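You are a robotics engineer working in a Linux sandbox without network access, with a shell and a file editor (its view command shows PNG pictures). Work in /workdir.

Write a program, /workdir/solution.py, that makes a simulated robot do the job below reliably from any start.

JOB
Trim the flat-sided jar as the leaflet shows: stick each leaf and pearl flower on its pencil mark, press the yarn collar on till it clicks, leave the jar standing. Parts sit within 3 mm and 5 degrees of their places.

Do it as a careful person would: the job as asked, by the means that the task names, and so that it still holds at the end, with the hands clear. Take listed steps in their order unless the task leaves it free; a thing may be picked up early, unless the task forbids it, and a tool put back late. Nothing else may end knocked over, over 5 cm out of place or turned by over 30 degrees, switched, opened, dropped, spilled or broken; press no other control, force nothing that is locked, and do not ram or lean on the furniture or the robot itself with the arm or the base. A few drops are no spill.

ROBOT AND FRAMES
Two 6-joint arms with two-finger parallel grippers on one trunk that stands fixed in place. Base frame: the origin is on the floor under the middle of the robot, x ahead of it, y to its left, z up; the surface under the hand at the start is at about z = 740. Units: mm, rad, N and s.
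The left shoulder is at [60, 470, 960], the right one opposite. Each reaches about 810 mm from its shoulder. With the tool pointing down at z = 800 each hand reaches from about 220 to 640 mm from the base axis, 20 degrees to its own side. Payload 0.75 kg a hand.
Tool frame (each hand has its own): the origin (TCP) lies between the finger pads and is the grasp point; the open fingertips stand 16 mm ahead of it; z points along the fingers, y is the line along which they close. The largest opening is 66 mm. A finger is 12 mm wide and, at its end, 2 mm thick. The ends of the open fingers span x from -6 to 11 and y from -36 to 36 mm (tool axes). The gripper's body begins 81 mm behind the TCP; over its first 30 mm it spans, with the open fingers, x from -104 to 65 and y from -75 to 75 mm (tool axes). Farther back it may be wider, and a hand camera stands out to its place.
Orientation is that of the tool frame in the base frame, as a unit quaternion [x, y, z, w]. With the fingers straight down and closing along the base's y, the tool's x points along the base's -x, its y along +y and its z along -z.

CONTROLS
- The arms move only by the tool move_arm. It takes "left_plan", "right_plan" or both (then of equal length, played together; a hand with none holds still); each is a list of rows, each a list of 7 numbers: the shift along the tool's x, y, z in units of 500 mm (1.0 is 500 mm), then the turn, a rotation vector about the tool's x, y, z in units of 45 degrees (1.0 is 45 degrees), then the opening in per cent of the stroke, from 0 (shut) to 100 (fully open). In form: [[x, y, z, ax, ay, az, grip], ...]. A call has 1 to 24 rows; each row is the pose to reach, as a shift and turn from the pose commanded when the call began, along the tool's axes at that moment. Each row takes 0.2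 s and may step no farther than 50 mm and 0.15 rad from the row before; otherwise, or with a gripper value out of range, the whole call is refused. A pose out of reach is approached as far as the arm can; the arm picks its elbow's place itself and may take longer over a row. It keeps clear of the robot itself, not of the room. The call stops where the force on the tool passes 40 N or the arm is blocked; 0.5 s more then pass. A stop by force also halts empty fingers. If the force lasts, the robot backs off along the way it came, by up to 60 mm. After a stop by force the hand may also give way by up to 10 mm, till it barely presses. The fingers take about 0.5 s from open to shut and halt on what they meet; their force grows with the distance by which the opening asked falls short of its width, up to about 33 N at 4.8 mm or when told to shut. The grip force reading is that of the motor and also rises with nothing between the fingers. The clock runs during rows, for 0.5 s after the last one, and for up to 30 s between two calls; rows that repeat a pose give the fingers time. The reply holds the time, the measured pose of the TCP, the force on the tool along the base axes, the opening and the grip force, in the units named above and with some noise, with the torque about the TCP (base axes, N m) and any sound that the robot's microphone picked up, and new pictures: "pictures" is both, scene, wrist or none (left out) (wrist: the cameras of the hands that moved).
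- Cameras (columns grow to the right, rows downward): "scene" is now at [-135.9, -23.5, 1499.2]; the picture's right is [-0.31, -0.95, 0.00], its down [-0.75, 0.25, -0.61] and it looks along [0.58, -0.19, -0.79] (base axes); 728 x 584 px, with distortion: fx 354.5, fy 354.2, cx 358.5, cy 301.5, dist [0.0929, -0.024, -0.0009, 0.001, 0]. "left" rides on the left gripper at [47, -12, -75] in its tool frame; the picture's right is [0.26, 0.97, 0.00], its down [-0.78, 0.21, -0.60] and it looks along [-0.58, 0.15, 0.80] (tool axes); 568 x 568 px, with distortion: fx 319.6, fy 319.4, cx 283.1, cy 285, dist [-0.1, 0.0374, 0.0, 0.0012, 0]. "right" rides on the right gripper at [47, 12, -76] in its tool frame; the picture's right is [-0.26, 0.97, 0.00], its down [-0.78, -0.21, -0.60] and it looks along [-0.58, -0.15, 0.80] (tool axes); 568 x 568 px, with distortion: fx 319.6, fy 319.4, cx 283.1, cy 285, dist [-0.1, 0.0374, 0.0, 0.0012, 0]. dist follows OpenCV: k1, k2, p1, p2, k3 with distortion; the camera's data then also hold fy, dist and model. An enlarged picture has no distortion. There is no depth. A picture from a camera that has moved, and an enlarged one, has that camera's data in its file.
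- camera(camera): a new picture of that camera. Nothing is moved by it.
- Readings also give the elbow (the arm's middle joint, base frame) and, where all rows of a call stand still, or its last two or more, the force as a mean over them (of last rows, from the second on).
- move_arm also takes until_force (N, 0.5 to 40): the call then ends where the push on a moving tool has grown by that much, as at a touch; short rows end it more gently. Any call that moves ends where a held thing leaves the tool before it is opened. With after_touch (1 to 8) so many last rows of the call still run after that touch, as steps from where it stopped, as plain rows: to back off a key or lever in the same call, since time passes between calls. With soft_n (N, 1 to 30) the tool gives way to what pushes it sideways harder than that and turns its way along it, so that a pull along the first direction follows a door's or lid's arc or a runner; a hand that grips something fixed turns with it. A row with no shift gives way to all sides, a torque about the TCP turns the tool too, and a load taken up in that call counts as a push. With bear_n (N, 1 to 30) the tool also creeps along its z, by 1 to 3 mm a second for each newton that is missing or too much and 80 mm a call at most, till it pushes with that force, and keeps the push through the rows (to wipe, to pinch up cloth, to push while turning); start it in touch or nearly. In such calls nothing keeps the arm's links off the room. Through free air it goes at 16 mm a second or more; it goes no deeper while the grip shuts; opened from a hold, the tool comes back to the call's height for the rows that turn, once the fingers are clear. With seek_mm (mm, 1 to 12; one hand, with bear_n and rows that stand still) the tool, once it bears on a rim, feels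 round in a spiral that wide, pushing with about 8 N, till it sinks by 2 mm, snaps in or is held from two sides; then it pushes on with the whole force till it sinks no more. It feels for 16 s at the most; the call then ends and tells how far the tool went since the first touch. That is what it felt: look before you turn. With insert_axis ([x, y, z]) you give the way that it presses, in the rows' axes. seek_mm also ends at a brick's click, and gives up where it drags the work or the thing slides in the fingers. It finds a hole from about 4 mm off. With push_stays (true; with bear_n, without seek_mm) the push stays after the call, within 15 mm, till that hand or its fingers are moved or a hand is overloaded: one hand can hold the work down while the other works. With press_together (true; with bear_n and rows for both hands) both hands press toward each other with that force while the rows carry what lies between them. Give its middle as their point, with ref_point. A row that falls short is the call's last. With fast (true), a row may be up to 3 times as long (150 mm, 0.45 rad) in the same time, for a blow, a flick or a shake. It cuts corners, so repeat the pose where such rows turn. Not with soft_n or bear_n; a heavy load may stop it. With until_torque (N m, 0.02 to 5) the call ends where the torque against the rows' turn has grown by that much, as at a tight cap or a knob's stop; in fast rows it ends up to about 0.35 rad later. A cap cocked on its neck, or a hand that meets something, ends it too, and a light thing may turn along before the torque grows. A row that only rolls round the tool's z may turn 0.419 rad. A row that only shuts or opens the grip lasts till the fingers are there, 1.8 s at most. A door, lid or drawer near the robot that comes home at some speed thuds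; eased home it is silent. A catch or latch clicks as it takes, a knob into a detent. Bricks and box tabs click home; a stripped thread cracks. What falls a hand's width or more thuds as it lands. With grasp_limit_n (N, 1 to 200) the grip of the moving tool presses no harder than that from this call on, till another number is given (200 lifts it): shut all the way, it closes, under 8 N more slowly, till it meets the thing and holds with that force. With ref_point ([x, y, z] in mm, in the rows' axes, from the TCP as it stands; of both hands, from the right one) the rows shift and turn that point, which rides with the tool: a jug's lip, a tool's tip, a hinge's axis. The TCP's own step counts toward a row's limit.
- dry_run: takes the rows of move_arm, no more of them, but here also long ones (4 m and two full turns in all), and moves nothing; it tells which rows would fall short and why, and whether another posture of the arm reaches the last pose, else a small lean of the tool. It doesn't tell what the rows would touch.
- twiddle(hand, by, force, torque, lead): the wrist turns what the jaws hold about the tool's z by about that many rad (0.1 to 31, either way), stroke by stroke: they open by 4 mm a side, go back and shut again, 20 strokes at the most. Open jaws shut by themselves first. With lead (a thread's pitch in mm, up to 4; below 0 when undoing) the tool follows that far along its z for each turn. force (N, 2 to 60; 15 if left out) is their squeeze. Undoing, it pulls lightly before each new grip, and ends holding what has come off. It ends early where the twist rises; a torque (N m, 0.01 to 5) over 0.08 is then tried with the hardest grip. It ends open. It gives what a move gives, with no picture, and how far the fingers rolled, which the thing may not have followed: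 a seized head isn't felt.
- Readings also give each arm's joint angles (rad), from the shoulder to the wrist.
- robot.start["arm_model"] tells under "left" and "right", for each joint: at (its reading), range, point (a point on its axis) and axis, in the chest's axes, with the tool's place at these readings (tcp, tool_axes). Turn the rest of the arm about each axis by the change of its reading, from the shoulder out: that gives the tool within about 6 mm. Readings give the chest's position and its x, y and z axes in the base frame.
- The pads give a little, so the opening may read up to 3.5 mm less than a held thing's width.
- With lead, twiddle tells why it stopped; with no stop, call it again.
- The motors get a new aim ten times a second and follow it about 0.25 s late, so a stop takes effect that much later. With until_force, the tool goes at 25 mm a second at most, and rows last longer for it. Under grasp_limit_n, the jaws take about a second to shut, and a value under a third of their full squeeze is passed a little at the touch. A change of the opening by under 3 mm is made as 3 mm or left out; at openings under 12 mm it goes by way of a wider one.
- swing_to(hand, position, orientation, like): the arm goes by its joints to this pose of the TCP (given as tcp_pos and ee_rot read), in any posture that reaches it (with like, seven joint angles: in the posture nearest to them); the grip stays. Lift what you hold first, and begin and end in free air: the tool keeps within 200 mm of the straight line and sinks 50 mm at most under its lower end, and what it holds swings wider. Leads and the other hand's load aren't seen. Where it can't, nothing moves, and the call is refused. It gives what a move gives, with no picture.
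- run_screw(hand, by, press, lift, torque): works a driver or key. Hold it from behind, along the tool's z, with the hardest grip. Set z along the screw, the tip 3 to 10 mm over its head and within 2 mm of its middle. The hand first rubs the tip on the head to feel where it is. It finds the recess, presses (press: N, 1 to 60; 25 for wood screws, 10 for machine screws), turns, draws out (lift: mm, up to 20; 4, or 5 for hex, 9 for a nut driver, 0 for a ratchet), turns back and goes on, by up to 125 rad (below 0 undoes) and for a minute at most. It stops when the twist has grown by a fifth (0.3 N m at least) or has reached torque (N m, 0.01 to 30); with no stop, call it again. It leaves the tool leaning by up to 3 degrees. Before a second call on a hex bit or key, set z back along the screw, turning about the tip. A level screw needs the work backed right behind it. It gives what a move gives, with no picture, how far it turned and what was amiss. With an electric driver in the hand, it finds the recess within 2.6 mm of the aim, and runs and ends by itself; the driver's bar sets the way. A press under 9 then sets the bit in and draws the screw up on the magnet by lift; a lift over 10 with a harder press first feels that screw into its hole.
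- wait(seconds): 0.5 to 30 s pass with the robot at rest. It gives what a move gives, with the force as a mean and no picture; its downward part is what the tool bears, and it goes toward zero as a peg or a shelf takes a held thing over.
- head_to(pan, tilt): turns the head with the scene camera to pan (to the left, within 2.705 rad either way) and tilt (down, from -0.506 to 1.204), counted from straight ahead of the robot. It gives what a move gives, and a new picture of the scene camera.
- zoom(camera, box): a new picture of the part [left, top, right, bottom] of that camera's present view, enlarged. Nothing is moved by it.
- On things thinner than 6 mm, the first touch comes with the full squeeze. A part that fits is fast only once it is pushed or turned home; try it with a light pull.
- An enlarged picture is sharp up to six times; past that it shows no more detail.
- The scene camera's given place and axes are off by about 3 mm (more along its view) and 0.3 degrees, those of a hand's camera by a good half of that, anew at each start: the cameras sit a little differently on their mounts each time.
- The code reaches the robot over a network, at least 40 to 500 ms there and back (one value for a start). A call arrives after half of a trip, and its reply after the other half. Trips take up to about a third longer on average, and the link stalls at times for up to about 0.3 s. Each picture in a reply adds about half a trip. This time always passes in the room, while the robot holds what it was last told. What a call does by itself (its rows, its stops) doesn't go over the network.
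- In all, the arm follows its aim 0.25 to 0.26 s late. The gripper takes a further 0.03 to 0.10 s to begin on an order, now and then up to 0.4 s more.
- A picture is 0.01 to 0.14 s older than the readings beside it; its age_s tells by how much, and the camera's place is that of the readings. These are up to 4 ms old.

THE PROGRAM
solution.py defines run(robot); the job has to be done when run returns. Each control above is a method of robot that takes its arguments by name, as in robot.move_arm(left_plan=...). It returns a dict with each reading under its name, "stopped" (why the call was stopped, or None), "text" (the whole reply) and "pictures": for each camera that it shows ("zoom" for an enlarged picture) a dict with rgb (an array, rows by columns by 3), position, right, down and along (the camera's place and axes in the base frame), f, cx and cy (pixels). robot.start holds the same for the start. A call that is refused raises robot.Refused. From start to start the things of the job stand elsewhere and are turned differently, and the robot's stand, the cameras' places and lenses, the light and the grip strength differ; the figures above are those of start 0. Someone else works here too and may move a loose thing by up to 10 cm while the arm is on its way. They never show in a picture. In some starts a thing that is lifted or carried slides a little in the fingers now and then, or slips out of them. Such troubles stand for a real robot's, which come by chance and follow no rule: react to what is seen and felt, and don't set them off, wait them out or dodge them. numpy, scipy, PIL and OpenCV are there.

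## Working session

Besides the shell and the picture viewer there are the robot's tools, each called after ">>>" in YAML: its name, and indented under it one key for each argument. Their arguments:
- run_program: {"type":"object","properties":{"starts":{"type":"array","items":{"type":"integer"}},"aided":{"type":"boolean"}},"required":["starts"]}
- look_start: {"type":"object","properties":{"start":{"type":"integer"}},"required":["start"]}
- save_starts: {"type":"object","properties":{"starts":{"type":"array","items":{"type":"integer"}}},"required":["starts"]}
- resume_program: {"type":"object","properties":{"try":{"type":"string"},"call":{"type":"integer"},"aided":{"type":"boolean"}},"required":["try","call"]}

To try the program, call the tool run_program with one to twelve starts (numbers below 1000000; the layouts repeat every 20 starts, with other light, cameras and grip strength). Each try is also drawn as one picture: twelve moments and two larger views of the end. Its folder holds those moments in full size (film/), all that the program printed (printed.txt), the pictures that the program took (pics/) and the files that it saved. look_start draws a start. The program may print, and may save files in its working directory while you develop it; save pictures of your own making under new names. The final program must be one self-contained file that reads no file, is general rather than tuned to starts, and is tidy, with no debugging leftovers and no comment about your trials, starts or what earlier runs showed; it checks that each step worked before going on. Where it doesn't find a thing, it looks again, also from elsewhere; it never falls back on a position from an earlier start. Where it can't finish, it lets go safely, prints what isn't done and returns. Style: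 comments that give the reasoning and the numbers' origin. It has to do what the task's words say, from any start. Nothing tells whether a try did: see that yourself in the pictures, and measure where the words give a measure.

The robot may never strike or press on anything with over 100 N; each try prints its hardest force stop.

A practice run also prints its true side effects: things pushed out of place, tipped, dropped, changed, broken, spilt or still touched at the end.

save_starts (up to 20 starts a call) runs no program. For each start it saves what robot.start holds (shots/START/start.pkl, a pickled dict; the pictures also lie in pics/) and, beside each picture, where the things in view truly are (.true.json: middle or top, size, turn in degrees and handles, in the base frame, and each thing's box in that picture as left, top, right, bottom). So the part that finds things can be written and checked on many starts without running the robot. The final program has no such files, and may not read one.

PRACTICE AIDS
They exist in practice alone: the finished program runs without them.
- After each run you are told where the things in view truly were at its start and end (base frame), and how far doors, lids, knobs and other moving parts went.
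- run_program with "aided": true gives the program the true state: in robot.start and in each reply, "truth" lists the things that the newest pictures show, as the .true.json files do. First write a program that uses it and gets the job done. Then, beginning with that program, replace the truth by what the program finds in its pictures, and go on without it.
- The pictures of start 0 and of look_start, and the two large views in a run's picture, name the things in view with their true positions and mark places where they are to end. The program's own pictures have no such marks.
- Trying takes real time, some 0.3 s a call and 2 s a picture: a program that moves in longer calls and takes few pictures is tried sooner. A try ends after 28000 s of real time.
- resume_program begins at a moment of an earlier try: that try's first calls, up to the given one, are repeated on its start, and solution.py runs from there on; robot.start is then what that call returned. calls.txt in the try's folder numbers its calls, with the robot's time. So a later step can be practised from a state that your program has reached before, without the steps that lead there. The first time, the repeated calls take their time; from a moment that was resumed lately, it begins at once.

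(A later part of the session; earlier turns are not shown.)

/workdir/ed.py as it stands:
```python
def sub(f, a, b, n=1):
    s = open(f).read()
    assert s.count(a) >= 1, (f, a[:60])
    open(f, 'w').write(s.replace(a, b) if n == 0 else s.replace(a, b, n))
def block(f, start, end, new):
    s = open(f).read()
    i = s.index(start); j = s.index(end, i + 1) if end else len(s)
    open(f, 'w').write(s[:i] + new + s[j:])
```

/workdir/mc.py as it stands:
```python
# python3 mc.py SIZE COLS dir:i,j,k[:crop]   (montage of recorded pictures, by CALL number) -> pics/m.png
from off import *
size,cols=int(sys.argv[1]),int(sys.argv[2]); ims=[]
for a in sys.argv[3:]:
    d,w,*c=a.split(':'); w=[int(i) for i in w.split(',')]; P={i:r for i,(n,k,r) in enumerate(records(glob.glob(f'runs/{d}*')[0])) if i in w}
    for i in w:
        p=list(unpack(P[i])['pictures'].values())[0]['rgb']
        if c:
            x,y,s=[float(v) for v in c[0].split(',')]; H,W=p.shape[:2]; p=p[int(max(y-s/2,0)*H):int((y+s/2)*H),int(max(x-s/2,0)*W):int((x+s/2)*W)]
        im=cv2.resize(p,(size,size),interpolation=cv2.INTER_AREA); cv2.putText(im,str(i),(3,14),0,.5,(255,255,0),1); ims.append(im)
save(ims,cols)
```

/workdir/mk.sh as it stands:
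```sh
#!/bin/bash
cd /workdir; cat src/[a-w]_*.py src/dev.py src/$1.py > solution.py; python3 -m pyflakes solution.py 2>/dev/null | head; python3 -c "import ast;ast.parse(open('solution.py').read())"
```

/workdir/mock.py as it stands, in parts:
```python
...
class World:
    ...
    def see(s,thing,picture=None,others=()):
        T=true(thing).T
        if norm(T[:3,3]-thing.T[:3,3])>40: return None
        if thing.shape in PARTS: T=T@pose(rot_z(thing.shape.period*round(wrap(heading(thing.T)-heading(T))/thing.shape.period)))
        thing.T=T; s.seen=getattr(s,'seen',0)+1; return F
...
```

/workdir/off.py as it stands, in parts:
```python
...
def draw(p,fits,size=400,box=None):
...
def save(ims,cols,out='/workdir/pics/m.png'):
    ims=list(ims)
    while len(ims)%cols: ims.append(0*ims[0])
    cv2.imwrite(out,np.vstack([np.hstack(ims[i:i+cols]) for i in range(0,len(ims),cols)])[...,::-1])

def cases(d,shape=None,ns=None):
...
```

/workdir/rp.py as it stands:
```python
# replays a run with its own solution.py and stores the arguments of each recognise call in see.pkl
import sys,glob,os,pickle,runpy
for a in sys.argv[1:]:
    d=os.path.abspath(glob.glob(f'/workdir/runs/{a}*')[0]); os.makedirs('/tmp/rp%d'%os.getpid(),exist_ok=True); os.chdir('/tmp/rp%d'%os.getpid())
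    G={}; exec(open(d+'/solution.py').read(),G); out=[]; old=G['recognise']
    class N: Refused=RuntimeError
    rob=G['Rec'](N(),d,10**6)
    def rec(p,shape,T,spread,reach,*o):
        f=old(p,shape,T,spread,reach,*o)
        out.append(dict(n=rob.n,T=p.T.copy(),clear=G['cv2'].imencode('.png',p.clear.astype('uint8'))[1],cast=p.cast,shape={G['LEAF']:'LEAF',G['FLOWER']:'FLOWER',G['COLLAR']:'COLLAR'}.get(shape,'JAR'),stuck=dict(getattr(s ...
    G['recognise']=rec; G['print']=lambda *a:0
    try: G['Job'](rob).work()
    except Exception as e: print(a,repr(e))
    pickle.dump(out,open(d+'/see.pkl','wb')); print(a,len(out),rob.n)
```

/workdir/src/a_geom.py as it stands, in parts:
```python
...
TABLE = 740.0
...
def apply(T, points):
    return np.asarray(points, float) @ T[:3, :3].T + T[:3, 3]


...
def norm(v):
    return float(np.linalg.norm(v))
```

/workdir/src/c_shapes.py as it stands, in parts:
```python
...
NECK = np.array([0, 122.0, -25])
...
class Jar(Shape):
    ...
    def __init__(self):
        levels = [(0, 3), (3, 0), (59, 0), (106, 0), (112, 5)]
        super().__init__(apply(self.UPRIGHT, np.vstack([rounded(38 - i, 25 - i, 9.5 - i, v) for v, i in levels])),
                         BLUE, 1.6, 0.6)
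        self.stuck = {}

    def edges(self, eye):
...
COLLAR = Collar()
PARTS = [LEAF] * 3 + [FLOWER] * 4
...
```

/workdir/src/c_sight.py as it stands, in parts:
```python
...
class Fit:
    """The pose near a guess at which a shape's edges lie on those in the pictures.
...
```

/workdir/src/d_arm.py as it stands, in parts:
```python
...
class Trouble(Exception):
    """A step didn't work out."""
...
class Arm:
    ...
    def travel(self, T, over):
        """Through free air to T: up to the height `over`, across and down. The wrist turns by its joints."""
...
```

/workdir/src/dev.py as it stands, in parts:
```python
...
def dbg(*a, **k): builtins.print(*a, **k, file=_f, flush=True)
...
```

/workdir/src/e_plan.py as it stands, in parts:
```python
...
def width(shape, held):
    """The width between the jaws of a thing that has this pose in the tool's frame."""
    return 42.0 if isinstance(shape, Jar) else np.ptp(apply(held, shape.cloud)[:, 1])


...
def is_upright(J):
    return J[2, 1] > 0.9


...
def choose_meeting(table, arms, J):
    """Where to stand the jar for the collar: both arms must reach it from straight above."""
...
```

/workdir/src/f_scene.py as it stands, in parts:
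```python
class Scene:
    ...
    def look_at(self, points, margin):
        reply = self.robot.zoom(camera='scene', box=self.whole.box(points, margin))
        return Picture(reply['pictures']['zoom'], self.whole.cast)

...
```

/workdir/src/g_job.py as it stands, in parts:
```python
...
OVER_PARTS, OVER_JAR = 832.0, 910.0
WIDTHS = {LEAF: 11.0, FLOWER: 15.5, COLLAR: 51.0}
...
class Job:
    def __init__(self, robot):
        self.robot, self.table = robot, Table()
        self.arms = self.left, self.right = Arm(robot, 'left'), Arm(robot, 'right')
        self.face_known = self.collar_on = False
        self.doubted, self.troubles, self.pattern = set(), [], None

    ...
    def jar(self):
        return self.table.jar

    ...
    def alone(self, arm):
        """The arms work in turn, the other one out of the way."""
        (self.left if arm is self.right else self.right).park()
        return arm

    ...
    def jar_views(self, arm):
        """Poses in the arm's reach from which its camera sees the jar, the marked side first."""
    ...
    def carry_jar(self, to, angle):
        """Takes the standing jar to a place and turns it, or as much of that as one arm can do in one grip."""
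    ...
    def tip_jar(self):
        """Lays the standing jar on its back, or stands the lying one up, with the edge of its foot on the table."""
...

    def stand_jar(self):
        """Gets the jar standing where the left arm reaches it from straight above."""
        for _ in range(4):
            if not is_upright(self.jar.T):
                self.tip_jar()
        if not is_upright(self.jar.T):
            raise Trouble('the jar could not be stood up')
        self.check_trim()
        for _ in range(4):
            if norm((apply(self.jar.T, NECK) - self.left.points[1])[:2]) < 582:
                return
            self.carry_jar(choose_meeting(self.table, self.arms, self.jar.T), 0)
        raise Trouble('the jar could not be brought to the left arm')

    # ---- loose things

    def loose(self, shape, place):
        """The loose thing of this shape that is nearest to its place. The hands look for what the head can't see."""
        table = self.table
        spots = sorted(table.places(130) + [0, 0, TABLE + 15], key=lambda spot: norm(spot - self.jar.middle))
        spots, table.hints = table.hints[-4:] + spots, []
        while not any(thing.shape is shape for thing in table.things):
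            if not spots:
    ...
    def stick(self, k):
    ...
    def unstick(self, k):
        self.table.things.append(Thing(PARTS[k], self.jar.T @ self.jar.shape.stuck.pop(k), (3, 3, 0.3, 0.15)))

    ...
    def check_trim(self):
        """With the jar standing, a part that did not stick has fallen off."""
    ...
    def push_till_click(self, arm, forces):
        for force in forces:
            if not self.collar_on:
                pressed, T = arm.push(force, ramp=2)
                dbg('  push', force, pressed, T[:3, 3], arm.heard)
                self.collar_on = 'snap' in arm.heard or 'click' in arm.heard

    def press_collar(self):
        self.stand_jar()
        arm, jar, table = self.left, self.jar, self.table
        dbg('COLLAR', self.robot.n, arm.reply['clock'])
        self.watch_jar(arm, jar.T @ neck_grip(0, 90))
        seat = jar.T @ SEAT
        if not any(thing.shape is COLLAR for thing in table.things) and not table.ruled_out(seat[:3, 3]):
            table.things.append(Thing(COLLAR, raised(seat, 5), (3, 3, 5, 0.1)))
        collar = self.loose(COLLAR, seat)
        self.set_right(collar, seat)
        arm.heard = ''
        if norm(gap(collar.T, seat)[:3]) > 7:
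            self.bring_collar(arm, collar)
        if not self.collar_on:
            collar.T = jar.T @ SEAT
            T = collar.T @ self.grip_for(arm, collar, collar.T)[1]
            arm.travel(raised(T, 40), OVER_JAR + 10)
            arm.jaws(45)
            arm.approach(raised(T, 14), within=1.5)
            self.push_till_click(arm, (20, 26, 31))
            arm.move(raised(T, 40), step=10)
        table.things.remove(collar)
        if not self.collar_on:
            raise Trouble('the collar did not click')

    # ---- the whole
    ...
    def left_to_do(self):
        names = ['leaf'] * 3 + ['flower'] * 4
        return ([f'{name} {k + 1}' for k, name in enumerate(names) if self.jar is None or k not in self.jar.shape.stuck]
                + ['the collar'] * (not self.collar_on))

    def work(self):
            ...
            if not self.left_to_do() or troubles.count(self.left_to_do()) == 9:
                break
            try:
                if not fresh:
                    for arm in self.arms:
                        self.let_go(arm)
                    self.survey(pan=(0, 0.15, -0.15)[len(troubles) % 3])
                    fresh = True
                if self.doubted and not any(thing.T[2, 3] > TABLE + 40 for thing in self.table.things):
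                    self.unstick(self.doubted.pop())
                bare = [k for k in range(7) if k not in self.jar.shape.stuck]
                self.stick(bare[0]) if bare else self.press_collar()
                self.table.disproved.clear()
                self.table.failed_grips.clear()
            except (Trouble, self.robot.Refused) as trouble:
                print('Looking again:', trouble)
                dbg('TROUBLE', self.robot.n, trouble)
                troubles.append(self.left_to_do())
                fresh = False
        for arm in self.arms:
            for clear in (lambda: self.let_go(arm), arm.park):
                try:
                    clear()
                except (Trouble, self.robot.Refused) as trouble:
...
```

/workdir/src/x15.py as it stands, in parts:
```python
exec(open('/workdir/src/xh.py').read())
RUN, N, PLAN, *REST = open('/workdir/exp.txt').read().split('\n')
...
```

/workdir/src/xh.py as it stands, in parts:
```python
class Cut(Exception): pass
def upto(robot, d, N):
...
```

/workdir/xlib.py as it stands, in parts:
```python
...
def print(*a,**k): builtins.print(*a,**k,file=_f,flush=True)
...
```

>>> run_program:
  starts: [3,6,21,22,24,25]

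```text
start 3: the program ran to its end; ended at 290 s after 146 calls; force stops 0; side effects: none; picture: runs/065_start3/film.png
truly, at the start (base frame, mm): flat-sided jar middle [505.0, -50.0, 804.0], turned -90.0 degrees; glitter leaf middle [387.0, 212.0, 772.0], turned -89.0 degrees; glitter leaf middle [452.0, 214.0, 772.0], turned -89.0 degrees; glitter leaf middle [517.0, 215.0, 772.0], turned -89.0 degrees; large pearl flower middle [430.0, -302.0, 773.0], turned -74.0 degrees; large pearl flower middle [502.0, -282.0, 773.0], turned -40.0 degrees; large pearl flower middle [522.0, -354.0, 773.0], turned -23.0 degrees; yarn collar middle [515.0, 284.0, 766.0], turned 114.0 degrees; leaf board middle [451.0, 249.0, 755.0], turned -89.0 degrees; flower board middle [485.0, -333.0, 755.0], turned -74.0 degrees
truly, at the end (base frame, mm): flat-sided jar middle [348.0, -7.0, 804.0], turned -89.0 degrees; glitter leaf middle [387.0, 212.0, 772.0], turned -89.0 degrees; glitter leaf middle [452.0, 214.0, 772.0], turned -89.0 degrees; glitter leaf middle [517.0, 215.0, 772.0], turned -89.0 degrees; yarn collar middle [349.0, -7.0, 860.0], turned 91.0 degrees; flower board middle [485.0, -333.0, 755.0], turned -74.0 degrees; leaf board middle [451.0, 249.0, 755.0], turned -89.0 degrees
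Looking again: injected
Looking again: the collar will not go over the neck
The jar is trimmed.

start 6: the program ran to its end; ended at 160 s after 84 calls; force stops 0; side effects: none; picture: runs/065_start6/film.png
truly, at the start (base frame, mm): flat-sided jar middle [455.0, 50.0, 804.0], turned -90.0 degrees; glitter leaf middle [342.0, 307.0, 772.0], turned -77.0 degrees; glitter leaf middle [405.0, 322.0, 772.0], turned -77.0 degrees; glitter leaf middle [468.0, 336.0, 772.0], turned -77.0 degrees; large pearl flower middle [389.0, -188.0, 773.0], turned -88.0 degrees; large pearl flower middle [391.0, -263.0, 773.0], turned -71.0 degrees; large pearl flower middle [464.0, -185.0, 773.0], turned -54.0 degrees; large pearl flower middle [466.0, -260.0, 773.0], turned -37.0 degrees; yarn collar middle [444.0, 439.0, 766.0], turned -30.0 degrees; flower board middle [435.0, -231.0, 755.0], turned -88.0 degrees; leaf board middle [397.0, 356.0, 755.0], turned -77.0 degrees
truly, at the end (base frame, mm): flat-sided jar middle [455.0, 50.0, 804.0], turned -90.0 degrees; glitter leaf middle [342.0, 307.0, 772.0], turned -77.0 degrees; glitter leaf middle [405.0, 322.0, 772.0], turned -77.0 degrees; glitter leaf middle [468.0, 336.0, 772.0], turned -77.0 degrees; large pearl flower middle [389.0, -188.0, 773.0], turned -88.0 degrees; large pearl flower middle [391.0, -263.0, 773.0], turned -71.0 degrees; yarn collar middle [455.0, 50.0, 860.0], turned 149.0 degrees; leaf board middle [397.0, 356.0, 755.0], turned -77.0 degrees; flower board middle [435.0, -231.0, 755.0], turned -88.0 degrees
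Looking again: injected
The jar is trimmed.

start 21: the program ran to its end; ended at 291 s after 117 calls; force stops 0; side effects: none; picture: runs/065_start21/film.png
truly, at the start (base frame, mm): flat-sided jar middle [455.0, -100.0, 804.0], turned -90.0 degrees; glitter leaf middle [330.0, 141.0, 772.0], turned -86.0 degrees; glitter leaf middle [395.0, 146.0, 772.0], turned -86.0 degrees; glitter leaf middle [460.0, 150.0, 772.0], turned -86.0 degrees; large pearl flower middle [344.0, -278.0, 773.0], turned -87.0 degrees; large pearl flower middle [348.0, -353.0, 773.0], turned -70.0 degrees; large pearl flower middle [419.0, -273.0, 773.0], turned -53.0 degrees; large pearl flower middle [423.0, -348.0, 773.0], turned -36.0 degrees; yarn collar middle [271.0, 103.0, 762.0], turned -8.0 degrees; leaf board middle [393.0, 181.0, 755.0], turned -86.0 degrees; flower board middle [391.0, -320.0, 755.0], turned -87.0 degrees; jar leaflet middle [702.0, -119.0, 873.0], turned -86.0 degrees
truly, at the end (base frame, mm): flat-sided jar middle [327.0, -19.0, 804.0], turned -87.0 degrees; glitter leaf middle [330.0, 141.0, 772.0], turned -86.0 degrees; glitter leaf middle [395.0, 146.0, 772.0], turned -86.0 degrees; glitter leaf middle [460.0, 150.0, 772.0], turned -86.0 degrees; large pearl flower middle [344.0, -278.0, 773.0], turned -87.0 degrees; large pearl flower middle [348.0, -353.0, 773.0], turned -70.0 degrees; large pearl flower middle [419.0, -273.0, 773.0], turned -53.0 degrees; large pearl flower middle [423.0, -348.0, 773.0], turned -36.0 degrees; yarn collar middle [327.0, -19.0, 860.0], turned -131.0 degrees; flower board middle [391.0, -320.0, 755.0], turned -87.0 degrees; leaf board middle [393.0, 181.0, 755.0], turned -86.0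 degrees
Looking again: injected
The jar is trimmed.

start 22: the program ran to its end; ended at 185 s after 97 calls; force stops 0; side effects: none; picture: runs/065_start22/film.png
truly, at the start (base frame, mm): flat-sided jar middle [505.0, -50.0, 804.0], turned -90.0 degrees; glitter leaf middle [401.0, 195.0, 772.0], turned -79.0 degrees; glitter leaf middle [465.0, 208.0, 772.0], turned -79.0 degrees; glitter leaf middle [529.0, 220.0, 772.0], turned -79.0 degrees; large pearl flower middle [426.0, -208.0, 773.0], turned -101.0 degrees; large pearl flower middle [413.0, -282.0, 773.0], turned -84.0 degrees; large pearl flower middle [500.0, -222.0, 773.0], turned -67.0 degrees; large pearl flower middle [486.0, -296.0, 773.0], turned -50.0 degrees; yarn collar middle [343.0, 281.0, 766.0], turned -163.0 degrees; flower board middle [462.0, -261.0, 755.0], turned -101.0 degrees; leaf board middle [458.0, 242.0, 755.0], turned -79.0 degrees
truly, at the end (base frame, mm): flat-sided jar middle [346.0, -16.0, 804.0], turned -95.0 degrees; glitter leaf middle [401.0, 195.0, 772.0], turned -79.0 degrees; glitter leaf middle [465.0, 208.0, 772.0], turned -79.0 degrees; glitter leaf middle [529.0, 220.0, 772.0], turned -79.0 degrees; large pearl flower middle [426.0, -208.0, 773.0], turned -101.0 degrees; large pearl flower middle [413.0, -282.0, 773.0], turned -84.0 degrees; large pearl flower middle [500.0, -222.0, 773.0], turned -67.0 degrees; large pearl flower middle [486.0, -296.0, 773.0], turned -50.0 degrees; yarn collar middle [346.0, -16.0, 860.0], turned 145.0 degrees; flower board middle [462.0, -261.0, 755.0], turned -101.0 degrees; leaf board middle [458.0, 242.0, 755.0], turned -79.0 degrees
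Looking again: injected
The jar is trimmed.

start 24: the program ran to its end; ended at 210 s after 95 calls; force stops 0; side effects: none; picture: runs/065_start24/film.png
truly, at the start (base frame, mm): flat-sided jar middle [505.0, -50.0, 804.0], turned -90.0 degrees; glitter leaf middle [396.0, 197.0, 772.0], turned -98.0 degrees; glitter leaf middle [461.0, 188.0, 772.0], turned -98.0 degrees; glitter leaf middle [525.0, 179.0, 772.0], turned -98.0 degrees; large pearl flower middle [461.0, -256.0, 773.0], turned -88.0 degrees; large pearl flower middle [536.0, -253.0, 773.0], turned -54.0 degrees; large pearl flower middle [539.0, -328.0, 773.0], turned -37.0 degrees; yarn collar middle [555.0, 254.0, 766.0], turned 118.0 degrees; leaf board middle [466.0, 223.0, 755.0], turned -98.0 degrees; flower board middle [508.0, -299.0, 755.0], turned -88.0 degrees
truly, at the end (base frame, mm): flat-sided jar middle [349.0, -6.0, 804.0], turned -90.0 degrees; glitter leaf middle [396.0, 197.0, 772.0], turned -98.0 degrees; glitter leaf middle [461.0, 188.0, 772.0], turned -98.0 degrees; glitter leaf middle [525.0, 179.0, 772.0], turned -98.0 degrees; yarn collar middle [349.0, -6.0, 860.0], turned 170.0 degrees; flower board middle [508.0, -299.0, 755.0], turned -88.0 degrees; leaf board middle [466.0, 223.0, 755.0], turned -98.0 degrees
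Looking again: injected
The jar is trimmed.

start 25: the program ran to its end; ended at 201 s after 94 calls; force stops 0; side effects: none; picture: runs/065_start25/film.png
truly, at the start (base frame, mm): flat-sided jar middle [505.0, -150.0, 804.0], turned -90.0 degrees; glitter leaf middle [391.0, 131.0, 772.0], turned -106.0 degrees; glitter leaf middle [453.0, 113.0, 772.0], turned -106.0 degrees; glitter leaf middle [516.0, 95.0, 772.0], turned -106.0 degrees; large pearl flower middle [440.0, -368.0, 773.0], turned -91.0 degrees; large pearl flower middle [438.0, -443.0, 773.0], turned -74.0 degrees; large pearl flower middle [515.0, -370.0, 773.0], turned -57.0 degrees; yarn collar middle [534.0, 222.0, 766.0], turned -15.0 degrees; leaf board middle [463.0, 147.0, 755.0], turned -106.0 degrees; flower board middle [484.0, -414.0, 755.0], turned -91.0 degrees
truly, at the end (base frame, mm): flat-sided jar middle [357.0, -5.0, 804.0], turned -90.0 degrees; glitter leaf middle [391.0, 131.0, 772.0], turned -106.0 degrees; glitter leaf middle [453.0, 113.0, 772.0], turned -106.0 degrees; glitter leaf middle [516.0, 95.0, 772.0], turned -106.0 degrees; large pearl flower middle [440.0, -368.0, 773.0], turned -91.0 degrees; large pearl flower middle [438.0, -443.0, 773.0], turned -74.0 degrees; large pearl flower middle [515.0, -370.0, 773.0], turned -57.0 degrees; large pearl flower middle [513.0, -445.0, 773.0], turned -40.0 degrees; yarn collar middle [357.0, -5.0, 860.0], turned -85.0 degrees; flower board middle [484.0, -414.0, 755.0], turned -91.0 degrees; leaf board middle [463.0, 147.0, 755.0], turned -106.0 degrees
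Looking again: injected
The jar is trimmed.
```

```bash
cd /workdir; sed -n '/INJECT/,$p' runs/065_start3/dbg.txt | grep -v "option\|  look\|   fit\|loose?" | cut -c1-190 | head -70
```

```text
INJECT 57 0.8798828976556496 [402.29  31.95 920.  ]
TROUBLE 58 injected
  jar? [376.56  -8.97 742.07] [(np.float64(0.93), np.float64(0.0), np.False_), (np.float64(0.93), np.float64(1.0), np.True_)]
SURVEY 66 [324.12 -10.1  740.  ] -89.2244777285704 True [(1, [394.0, 212.0, 766.0]), (1, [460.0, 213.0, 766.0]), (1, [526.0, 214.0, 766.0]), (2, [457.0, -382.0, 766.0]), (2, [437.0, -308.0, 
COLLAR 66 112.2
  see 0 68 miss [ 7.42  3.9   0.4  -0.06  0.04  0.61] sd [6.9  6.46 0.98] chi 2 share 0.91 face 1.00 swell -0.05 pearls 1.00
  see 0 70 miss [ 0.28  0.34  0.12 -0.04  0.   -0.09] sd [1.02 0.99 0.95] chi 1 share 0.89 face 1.00 swell -0.04 pearls 1.00
 EXAMINED 78 left 0 [406.1  35.4 748. ] [ 0. -0.  1.] 1 1.06 3 [0. 0.]
  over 81 [ 1.11  0.33 -1.56] 0.9868421052631579
   approach [-2.03  3.33 -2.62] [0.69 0.35 0.27] [ 0.9 -5.2 -3.   3.  -1.7  1.4] [-3.   4.3  0.4]
   approach [-1.11  2.4  -3.26] [ 0.99  0.63 -0.15] [  1.1  -0.7 -15.8   2.2   6.6   2.1] [-5.2  5.   2. ]
   approach [ 0.36 -1.41  1.47] [ 0.11  0.02 -0.12] [  1.8   1.8 -24.6   1.8  12.2   5.4] [ 1.9 -2.1  1.5]
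  took 86 49.7 50.42440383117477 [ 1.08  0.   15.16] [-4.5  4.5  3.9]
  in hand 88 (array([-1.08, -0.76, -0.62,  1.26, -2.03,  7.44]), np.float64(1.0))
  see 0 88 miss [-4.92  4.02  0.33 -0.05 -0.02 -0.89] sd [0.98 0.89 0.87] chi 66 share 0.74 face 0.00 swell 0.03 pearls 1.00
   approach [ 0.31 -1.8   1.17] [ 0.21 -0.19  0.16] [  1.2   0.4 -19.5   2.1   8.7   4.7] [ 1.3 -1.2  2.4]
   approach [1.12 0.67 0.1 ] [ 0.09 -0.21  0.01] [  0.6  -2.5 -12.6   2.1   5.2   2. ] [-0.2  0.6  2.2]
   approach [ 1.27 -0.36  0.97] [ 0.21 -0.2   0.16] [  1.6  -2.8 -11.9   2.2   4.6   2.7] [ 0.  -1.9  2.2]
  on neck [ 2.11 -3.04 13.12] [ 2.9 -0.5 16.3] 
  in hand 95 (array([-0.8 , -0.64, -0.36,  3.4 , -5.57, -6.55]), np.float64(1.0))
  see 0 95 miss [-0.7  -0.42  0.32  0.   -0.   -0.08] sd [0.98 0.93 0.93] chi 1 share 0.70 face 0.00 swell 0.03 pearls 1.00
   approach [-0.33 -0.13  0.1 ] [ 0.37 -0.14 -0.09] [ 2.1 -4.5 -7.4  2.2  2.   1.5] [ 1.3 -1.7  2.3]
  on neck [ 0.6  -3.65 13.56] [ 1.5 -1.8 18.1] 
  in hand 100 (array([-0.78, -0.63, -0.37,  3.48, -5.55, -6.72]), np.float64(1.0))
  see 0 100 miss [-0.21  0.08  0.29 -0.   -0.   -0.02] sd [0.84 0.78 0.92] chi 0 share 0.70 face 0.00 swell 0.03 pearls 1.00
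   approach [ 0.72 -0.15 -0.61] [ 0.27 -0.06  0.06] [ 1.9 -4.4 -7.3  2.2  1.8  1.8] [ 1.1 -1.5  2.6]
  on neck [ 1.68 -3.16 13.05] [ 1.5 -1.9 16.5] 
TROUBLE 103 the collar will not go over the neck
   approach [ 0.94 -1.4   1.82] [ 0.15 -0.23 -0.29] [ 2.2 -5.6 -5.9  2.2  1.6  1.7] [ 1.4 -0.4  2. ]
  put 106 49.7 [ 1.4 -0.4  2. ]
  jar? [376.98 -10.14 742.24] [(np.float64(0.95), np.float64(0.0), np.False_), (np.float64(0.97), np.float64(1.0), np.True_)]
SURVEY 114 [324.09 -11.2  740.  ] -89.22983906174107 True [(0, [430.0, 255.0, 766.0]), (1, [460.0, 213.0, 766.0]), (1, [394.0, 211.0, 766.0]), (1, [526.0, 214.0, 766.0]), (2, [437.0, -309.0,
COLLAR 114 213.0
  see 0 116 miss [ 5.35  2.84  0.01 -0.08  0.06  0.33] sd [6.62 6.32 0.87] chi 1 share 0.90 face 1.00 swell -0.03 pearls 1.00
 EXAMINED 123 left 0 [429.02 259.25 766.  ] [0. 0. 1.] -5 1.11 3 [-0.21  8.98]
  over 127 [ 0.14 -0.   -1.91] 1.0
   approach [ 0.34 -1.5   0.94] [-0.23 -0.14  0.15] [ 1.4 -5.8 -2.5  2.6 -1.6  2.5] [ 1.  -0.4  3.3]
   approach [0.75 0.45 1.25] [-0.02 -0.11  0.23] [ 0.3 -6.  -0.5  2.6 -3.5  0.5] [ 1.5 -1.2  1.2]
  took 131 49.3 50.40970906717851 [ 3.88  0.   14.24] [ 0.9 -0.6  1.4]
  in hand 133 (array([-0.55, -0.55, -0.02,  0.12, -0.26,  6.24]), np.float64(1.0))
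  see 0 133 miss [ 1.38  3.2  -1.22 -0.03  0.   -0.37] sd [1.02 0.93 0.83] chi 11 share 0.91 face 0.00 swell -0.20 pearls 1.00
   approach [-1.03 -1.38 -1.56] [ 0.22 -0.01 -0.22] [ 1.  -5.3  0.4  2.6 -5.1 -0.4] [ 0.6 -1.2  1.1]
   approach [ 0.1   0.68 -4.75] [ 0.35  0.18 -0.1 ] [-0.1 -6.9  1.4  2.6 -4.4 -0.1] [ 2.5 -3.5  1.4]
   approach [-0.67 -0.14 -1.65] [0.22 0.05 0.23] [ 0.2 -6.3 -3.2  2.6 -0.5  1. ] [ 1.3 -2.1  2.1]
   approach [-0.84 -0.31  0.78] [ 0.1  -0.22 -0.35] [-0.3 -6.1 -5.7  2.6  1.9 -1.1] [ 0.7 -1.8  1.5]
  on neck [ 0.13 -0.01 -0.28] [ 1.  -2.9  2.4] 
  push 12 16.6 [356.38  -2.91 873.56] 
  push 18 22.4 [356.55  -2.87 872.77] snap
END 146 289.7 [-0.38  0.5  -0.17 -0.31 -0.55  3.13] [-0.27  0.03 -0.06  0.83 -1.44  0.03]
```

```bash
cd /workdir; python3 rp.py 065_start3 >/dev/null; cat > t.py <<'E'
from off import *
ims=[]
for c,p,sh in cases('065_start3','JAR',[88,133]):
    f=Fit([p],sh,c['found'],[.01,.01,.01,1e-4,1e-4,1e-4]); ims.append(draw(p,[f],500))
    print(c['n'],c['expected'][:3,3],c['found'][:3,3],c['spread'],c['reach'])
save(ims,2)
E
PYTHONPATH=.:$PYTHONPATH python3 t.py; grep -h -A1 "in hand" runs/0[236]*/dbg.txt | grep "see 0.*face 0.00" | awk '{for(i=1;i<=NF;i++) if($i=="share") print $(i+1), $(i-1)}' | sort | tr '\n' ';'
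```

```text
0.70 0;0.70 1;0.74 66;0.89 0;0.91 1;0.91 11;0.92 1;0.92 3;0.93 1;0.94 1;0.98 0;0.98 1;0.98 2;0.98 2;0.98 2;0.98 6;1.00 0;1.00 0;1.00 0;1.00 0;1.00 0;1.00 1;1.00 1;1.00 1;1.00 1;1.00 1;1.00 1;1.00 1;1.00 1;1.00 1;1.00 2;1.00 2;1.00 2;1.00 2;1.00 2;1.00 2;1.00 2;1.00 2;1.00 2;1.00 3;1.00 5;1.00 5;1.00 72;Traceback (most recent call last):
  File "/workdir/t.py", line 6, in <module>
    save(ims,2)
    ~~~~^^^^^^^
  File "/workdir/off.py", line 29, in save
    cv2.imwrite(out,np.vstack([np.hstack(ims[i:i+cols]) for i in range(0,len(ims),cols)])[...,::-1])
                    ~~~~~~~~~^^^^^^^^^^^^^^^^^^^^^^^^^^^^^^^^^^^^^^^^^^^^^^^^^^^^^^^^^^^^
    return _nx.concatenate(arrs, 0, dtype=dtype, casting=casting)
           ~~~~~~~~~~~~~~~^^^^^^^^^^^^^^^^^^^^^^^^^^^^^^^^^^^^^^^
ValueError: need at least one array to concatenate
```

View /workdir/pics/m.png

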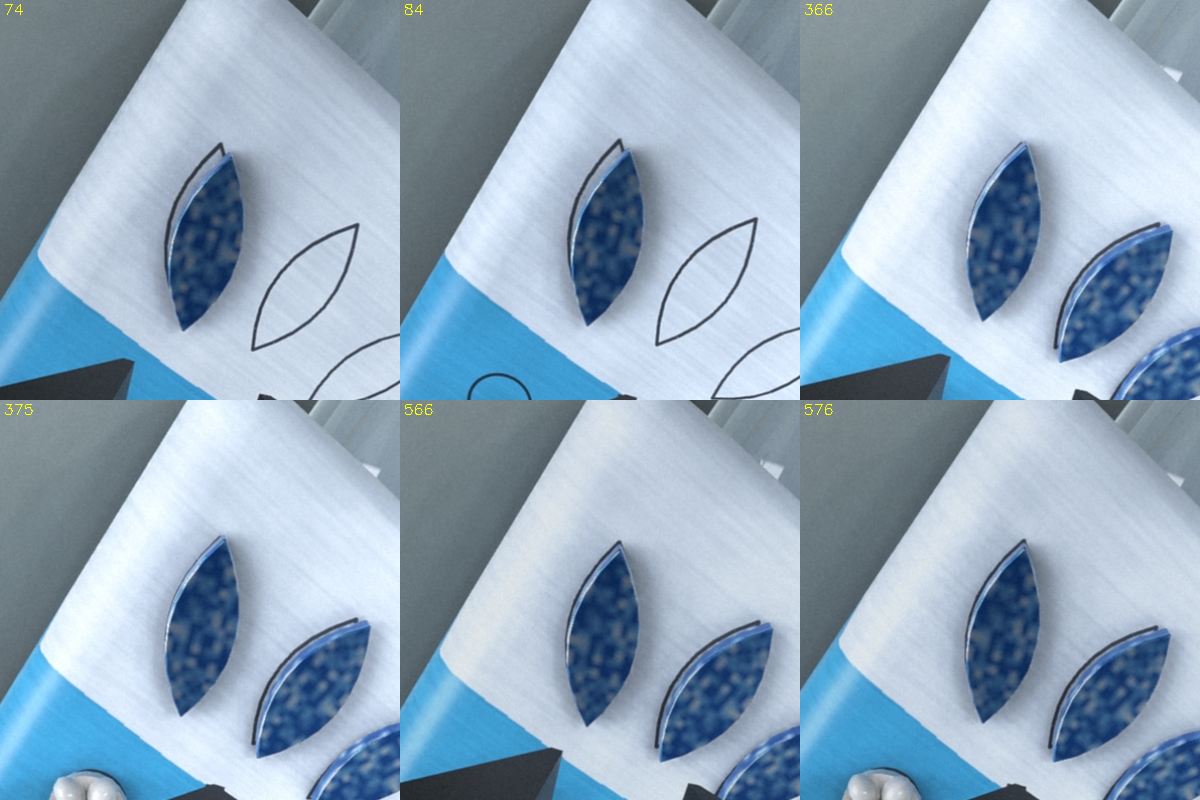

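```bash
cd /workdir; python3 mc.py 480 2 065_start3:88,133
```

```text
(no output)
```

View /workdir/pics/m.png

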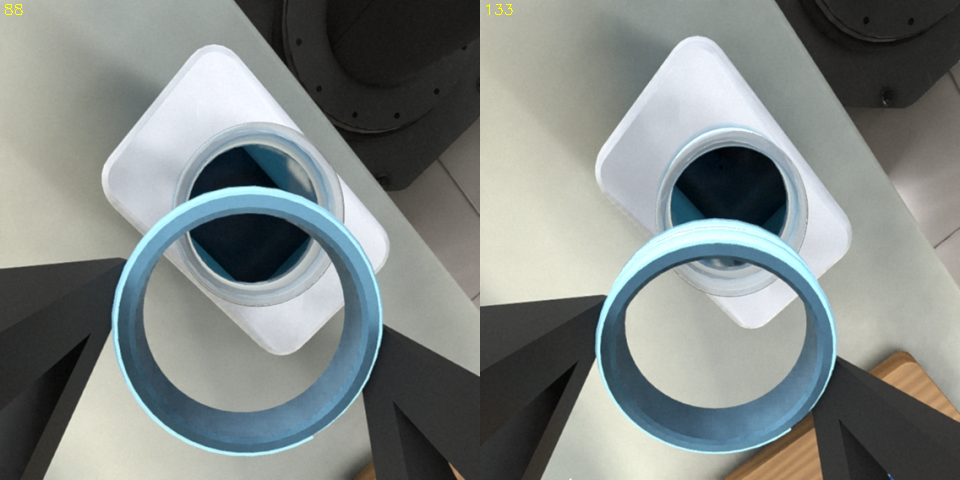

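```bash
cd /workdir; python3 - <<'E'
from ed import *
f='src/g_job.py'
block(f, "    def stand_jar(self):", "    # ---- loose things", '''    def stand_jar(self):
        """Gets the jar standing, and sees that its trim is still on."""
        for _ in range(4):
            if not is_upright(self.jar.T):
                self.tip_jar()
        if not is_upright(self.jar.T):
            raise Trouble('the jar could not be stood up')
        self.check_trim()

    def hand_over_jar(self):
        """Gets the standing jar to where the left arm reaches it from straight above."""
        for _ in range(4):
            if norm((apply(self.jar.T, NECK) - self.left.points[1])[:2]) < 582:
                return
            self.carry_jar(choose_meeting(self.table, self.arms, self.jar.T), 0)
        raise Trouble('the jar could not be brought to the left arm')

''')
sub(f, "        self.stand_jar()\n        arm, jar, table", "        self.stand_jar()\n        self.hand_over_jar()\n        arm, jar, table")
sub(f, "self.face_known = self.collar_on = False", "self.face_known = self.collar_on = self.finished = False")
sub(f, """            raise Trouble('the collar did not click')
""", """            raise Trouble('the collar did not click')
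""")
sub(f, """                self.collar_on = 'snap' in arm.heard or 'click' in arm.heard
""", """                self.collar_on = 'snap' in arm.heard or 'click' in arm.heard
        if self.collar_on:
            self.jar.shape.neck = WIDTHS[COLLAR]
""")
sub(f, """                + ['the collar'] * (not self.collar_on))
""", """                + ['the collar'] * (not self.collar_on) + ['leaving the jar standing'] * (not self.finished))

    def next_step(self):
        if self.doubted and not any(thing.T[2, 3] > TABLE + 40 for thing in self.table.things):
            self.unstick(self.doubted.pop())
        bare = [k for k in range(7) if k not in self.jar.shape.stuck]
        if bare:
            self.stick(bare[0])
        elif not self.collar_on:
            self.press_collar()
        else:
            self.stand_jar()
            self.finished = True
        self.table.disproved.clear()
        self.table.failed_grips.clear()
""")
block(f, "                if self.doubted and not any(thing.T[2, 3] > TABLE + 40 for thing in self.table.things):\n                    self.unstick", "                print('Looking again:'", """                self.next_step()
            except Exception as trouble:
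                dbg(type(trouble) is Trouble or __import__('traceback').format_exc())
""")
sub(f, "except (Trouble, self.robot.Refused) as trouble:\n                    print('While", "except Exception as trouble:\n                    print('While")
sub('src/c_shapes.py', "        self.stuck = {}\n", "        self.stuck, self.neck = {}, 42.0\n")
sub('src/e_plan.py', "return 42.0 if isinstance", "return shape.neck if isinstance")
sub('src/xh.py', "class Cut(Exception)", "class Cut(BaseException)")
E
sed -n '/def left_to_do/,$p' src/g_job.py; ./mk.sh x6; cat mock.py | head -70
```

```text
    def left_to_do(self):
        names = ['leaf'] * 3 + ['flower'] * 4
        return ([f'{name} {k + 1}' for k, name in enumerate(names) if self.jar is None or k not in self.jar.shape.stuck]
                + ['the collar'] * (not self.collar_on) + ['leaving the jar standing'] * (not self.finished))

    def next_step(self):
        if self.doubted and not any(thing.T[2, 3] > TABLE + 40 for thing in self.table.things):
            self.unstick(self.doubted.pop())
        bare = [k for k in range(7) if k not in self.jar.shape.stuck]
        if bare:
            self.stick(bare[0])
        elif not self.collar_on:
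            self.press_collar()
        else:
            self.stand_jar()
            self.finished = True
        self.table.disproved.clear()
        self.table.failed_grips.clear()

    def work(self):
        """Does the next step till none is left. After any trouble the hands are cleared and all is looked for anew."""
        troubles, fresh = self.troubles, False
        for _ in range(45):
            if not self.left_to_do() or troubles.count(self.left_to_do()) == 9:
                break
            try:
                if not fresh:
                    for arm in self.arms:
                        self.let_go(arm)
                    self.survey(pan=(0, 0.15, -0.15)[len(troubles) % 3])
                    fresh = True
                self.next_step()
            except Exception as trouble:
                dbg(type(trouble) is Trouble or __import__('traceback').format_exc())
                print('Looking again:', trouble)
                dbg('TROUBLE', self.robot.n, trouble)
                troubles.append(self.left_to_do())
                fresh = False
        for arm in self.arms:
            for clear in (lambda: self.let_go(arm), arm.park):
                try:
                    clear()
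                except Exception as trouble:
                    print('While clearing the hands:', trouble)
        print('Not done: ' + ', '.join(self.left_to_do()) if self.left_to_do() else 'The jar is trimmed.')
        dbg('END', self.robot.n, self.left.reply['clock'], np.degrees(self.left.offsets), np.degrees(self.right.offsets))


# kinematic mock: perfect sight, to find reach problems.  python3 mock.py [layouts] 
from off import *
import re,traceback,off
LAG*=0; GIVE*=0; DRIFT*=0
def layout(n):
    txt=open('/workdir/starts.txt').read().split('--- ')[1+n]; out=[]
    for l in txt.split('\n')[1:]:
        m=re.match(r'\s+(.*?) \[(.*?)\] \[(.*?)\] (\S+) (\S+)',l)
        if m: out.append((m[1],np.array(eval(m[2])),float(m[4]),float(m[5])))
    return out
class World:
    Refused=RuntimeError
    def __init__(s,n,rng=None):
        r,_=load(n); s.start=r.start; s.n=0; L=layout(n); s.log=[]
        s.k={a:Arm(r,a) for a in('left','right')}; s.cmd={a:s.k[a].fk(s.k[a].q)[0] for a in s.k}; s.open={a:66 for a in s.k}; s.held={}
        s.things=[]; s.boards=[]; s.leaflet=(np.array([2000,0,873.]),-90)
        for name,c,yaw,tilt in L:
            if 'jar' in name and 'leaflet' not in name: s.jar=Thing(Jar(),standing(c[0],c[1],yaw),[1]*4)
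            elif 'board' in name: s.boards.append(pose(rot_z(yaw),(c[0],c[1],740)))
            elif 'leaflet' in name: s.leaflet=(c,yaw)
            elif 'collar' in name: s.things.append(Thing(COLLAR,pose(rot_z(yaw)@rot_y(tilt),c),[1]*4))
            elif 'leaf' in name: s.things.append(Thing(LEAF,pose(rot_z(yaw),(c[0],c[1],770)),[1]*4))
            elif 'flower' in name: s.things.append(Thing(FLOWER,pose(rot_z(yaw),(c[0],c[1],770)),[1]*4))
        s.boards.sort(key=lambda B:-B[1,3])
        for shape,B,P in((LEAF,s.boards[0],[(35.3,-65),(35.3,0),(35.3,65)]),(FLOWER,s.boards[1],[(-45.6,-45.8),(29.4,-45.8),(-45.6,29.2),(29.4,29.2)])):
            for p in P:
                T=B@shift(*p,30)
                if not any(t.shape is shape and norm(t.T[:3,3]-T[:3,3])<25 for t in s.things): s.things.append(Thing(shape,T,[1]*4)); s.log.append('added')
        s.boards.sort(key=lambda B:-B[1,3]); s.pic=Picture(r.start['pictures']['scene']); s.far=0
    def reply(s,**k):
        r=dict(stopped=None,text='',clock=s.n,**k)
        for a,A in s.k.items():
            T=A.fk(A.q)[0]; r.update({a+'_ee_rot':Rotation.from_matrix(T[:3,:3]).as_quat(),a+'_tcp_pos':T[:3,3],a+'_joint angles':np.insert(A.q,2,0),a+'_grip_width':s.open[a],a+'_ft_force':[0,0,15]})
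        return r
    def swing_to(s,hand,position,orientation,like):
        s.k[hand].q=np.array(like)[JOINTS]; s.cmd[hand]=s.k[hand].fk(s.k[hand].q)[0]; return s.reply()
    def move_arm(s,left_plan=None,right_plan=None,**o):
        s.n+=1; a='left' if left_plan else 'right'; rows=left_plan or right_plan; A=s.k[a]; C=s.cmd[a]; text=''
        for row in rows:
            T=C@pose(turn(np.array(row[3:6])*np.pi/4),np.array(row[:3])*500); lim=A.limits; A.limits=lim+[-.03,.03]; q=A.ik(T,A.q); A.limits=lim
            if q is None or (apply(T,BODY)<[186,np.inf,830]).all(1).any(): text='out of reach'; s.log.append(('short',a,T[:3,3].round(),q is None)); break
            A.q=q; s.cmd[a]=T; s.watch(a,T)
        w=rows[-1][6]*.655; T=s.cmd[a]
        if a in s.held:
            t,h=s.held[a]
            if t is s.jar:
                for x in s.things:
                    if getattr(x,'on',0): x.T=T@h@inv(t.T)@x.T
            t.T=T@h
            if w>s.open[a]+1: del s.held[a]; s.release(t)
        elif w<1:
            for t in s.things+[s.jar]:
                if t.shape in PARTS and getattr(t,'on',0): continue
                p=apply(inv(T),apply(t.T,NECK if t is s.jar else t.shape.middle))
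                if abs(p[0]-3)<12 and abs(p[1])<s.open[a]/2 and -8<p[2]<17.5 and s.open[a]>5: s.held[a]=(t,inv(T)@t.T); s.open[a]=width(t.shape,inv(T)@t.T)-1; break
        if a not in s.held: s.open[a]=w
        r=s.reply(heard='snap'); r['text']=text; return r
    def release(s,t):
        if t is s.jar:
            z=t.T[:3,2]; s.jar.T=standing(*apply(t.T,NECK)[:2],heading(t.T)) if is_upright(t.T) else lying(*t.T[:2,3],heading(t.T))
        else:
            n=t.T[2,2]; low=apply(t.T,t.shape.cloud)[:,2].min(); s.log.append(('rel',round(n,2))) if n<.9 else 0
            if t.shape is COLLAR and low>830: return
            up=n>.33 or t.shape is COLLAR
            t.T=t.shape.posed(rot_z(heading(t.T) if n>.9 else np.random.uniform(0,360))@rot_x(0 if up else 180),t.middle)
            t.T=raised(t.T,LEVELS[abs(LEVELS-low).argmin()]-apply(t.T,t.shape.cloud)[:,2].min()); t.on=t.T[2,3]>785
    def watch(s,a,T):
        c,yaw=s.leaflet; P=apply(T,[(-104,0,-81),(-104,0,-111),(65,0,-81),(0,75,-81),(0,-75,-81),(0,36,16),(0,-36,16)])
        Q=apply(inv(pose(rot_z(yaw),c)),P); near=(abs(Q[:,0])<200)&(P[:,2]<1010)
        if near.any(): s.far=max(s.far,(150+Q[:,1]-(P[:,2]-873)*.45)[near].max())
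```

```bash
cd /workdir; python3 - <<'E'
from ed import *
f='src/g_job.py'
block(f, "    def check_trim(self):", "    # ---- the collar", '''    def check_trim(self):
        """With the jar standing, a part that did not stick has fallen off."""
        jar, missing = self.jar, None
        for arm in self.arms[::-1]:
            for V in self.jar_views(arm)[:3]:
                self.alone(arm).travel(V, OVER_JAR)
                picture = arm.look_at(apply(jar.T, jar.shape.cloud), 20)
                fit = arm.see(jar, picture)
                if fit is None:
                    raise Trouble('the jar is not where it was')
                if not fit.face_shown:
                    continue
                fits = {k: Fit([picture], PARTS[k], jar.T @ jar.shape.stuck[k], [1, 1, 1, 0.02, 0.02, 0.02], (3, 2, 1, 0.7))
                        for k in missing or jar.shape.stuck}
                dbg('  trim', self.robot.n, [(k, round(f.share, 2), round(f.pearls, 2)) for k, f in fits.items()])
                missing = [k for k, fit in fits.items() if not fit.good]
                if not missing:
                    return
        for k in missing or ():
            del jar.shape.stuck[k]
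        if missing:
            raise Trouble('a part has come off the jar')

''')
E
./mk.sh x6; PYTHONPATH=.:$PYTHONPATH timeout 550 python3 mock.py 2>&1 | cut -c1-150 | tail -22
```

```text
0  OK 232 leaflet -118 [332.  -8.] 30 bed 362,-92,30 0s Cr[ 374. -114.] Tr Tr Cr[332.  -8.] []
1  OK 247 leaflet -150 [332.  -2.] 25 bed 350,-92,25 0s Cr[ 361. -115.] Tr Tr Cr[332.  -2.] Rl 0 to -45 []
2  OK 234 leaflet -150 [368.  -2.] 40 bed 416,-62,40 0s Cr[432. -81.] Tr Tr Cr[368.  -2.] []
3  OK 236 leaflet -150 [368.  -2.] 35 bed 416,-68,35 0s Cr[430. -88.] Tr Tr Cr[368.  -2.] ['added']
4  OK 235 leaflet -150 [368.  -2.] 40 bed 416,-62,40 0s Cr[432. -81.] Tr Tr Cr[368.  -2.] ['added']
5  OK 234 leaflet -150 [368.  -2.] 45 bed 416,-68,45 0s Cr[434. -86.] Tr Tr Cr[368.  -2.] []
6  OK 233 leaflet -150 [332.  -2.] 35 bed 392,-50,35 2s Cr[406. -70.] Tr Tr Cr[332.  -2.] []
7  OK 229 leaflet -67 [332.  -2.] 30 bed 362,-92,30 0s Cr[ 374. -114.] Tr Tr Cr[332.  -2.] []
8  OK 234 leaflet -150 [332.  -2.] 25 bed 350,-92,25 0s Cr[ 361. -115.] Tr Tr Cr[332.  -2.] []
9  OK 236 leaflet -150 [368.  -2.] 35 bed 416,-68,35 0s Cr[430. -88.] Tr Tr Cr[368.  -2.] []
10  OK 233 leaflet -150 [368.  -2.] 35 bed 416,-68,35 0s Cr[430. -88.] Tr Tr Cr[368.  -2.] []
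11  OK 251 leaflet -138 [338.  -2.] 30 bed 368,-80,30 1s Cr[ 380. -102.] Tr Tr Cr[338.  -2.] Rl 0 to -45 ['added']
12  OK 251 leaflet -150 [332.  -2.] 50 bed 434,-56,50 2s Cr[453. -72.] Tr Tr Cr[332.  -2.] Rl 0 to -30 []
13  OK 235 leaflet -124 [332.  -2.] 30 bed 362,-80,30 1s Cr[ 374. -102.] Tr Tr Cr[332.  -2.] ['added']
14  OK 250 leaflet -150 [326. -14.] 25 bed 350,-104,25 0s Cr[ 361. -127.] Tr Tr Cr[326. -14.] Rl 0 to -45 []
15  OK 233 leaflet -150 [362.  -2.] 40 bed 416,-62,40 0s Cr[432. -81.] Tr Tr Cr[362.  -2.] ['added', 'added']
16  OK 235 leaflet -150 [332.  -2.] 30 bed 362,-80,30 1s Cr[ 374. -102.] Tr Tr Cr[332.  -2.] []
17  OK 247 leaflet -150 [362.  -2.] 40 bed 416,-62,40 0s Cr[432. -81.] Tr Tr Cr[362.  -2.] Rl 0 to -30 []
18  OK 232 leaflet -150 [332.  -2.] 30 bed 374,-62,30 1s Cr[386. -84.] Tr Tr Cr[332.  -2.] []
19  OK 235 leaflet -148 [308. -26.] 25 bed 338,-122,25 0s Cr[ 349. -145.] Tr Tr Cr[308. -26.] []
```

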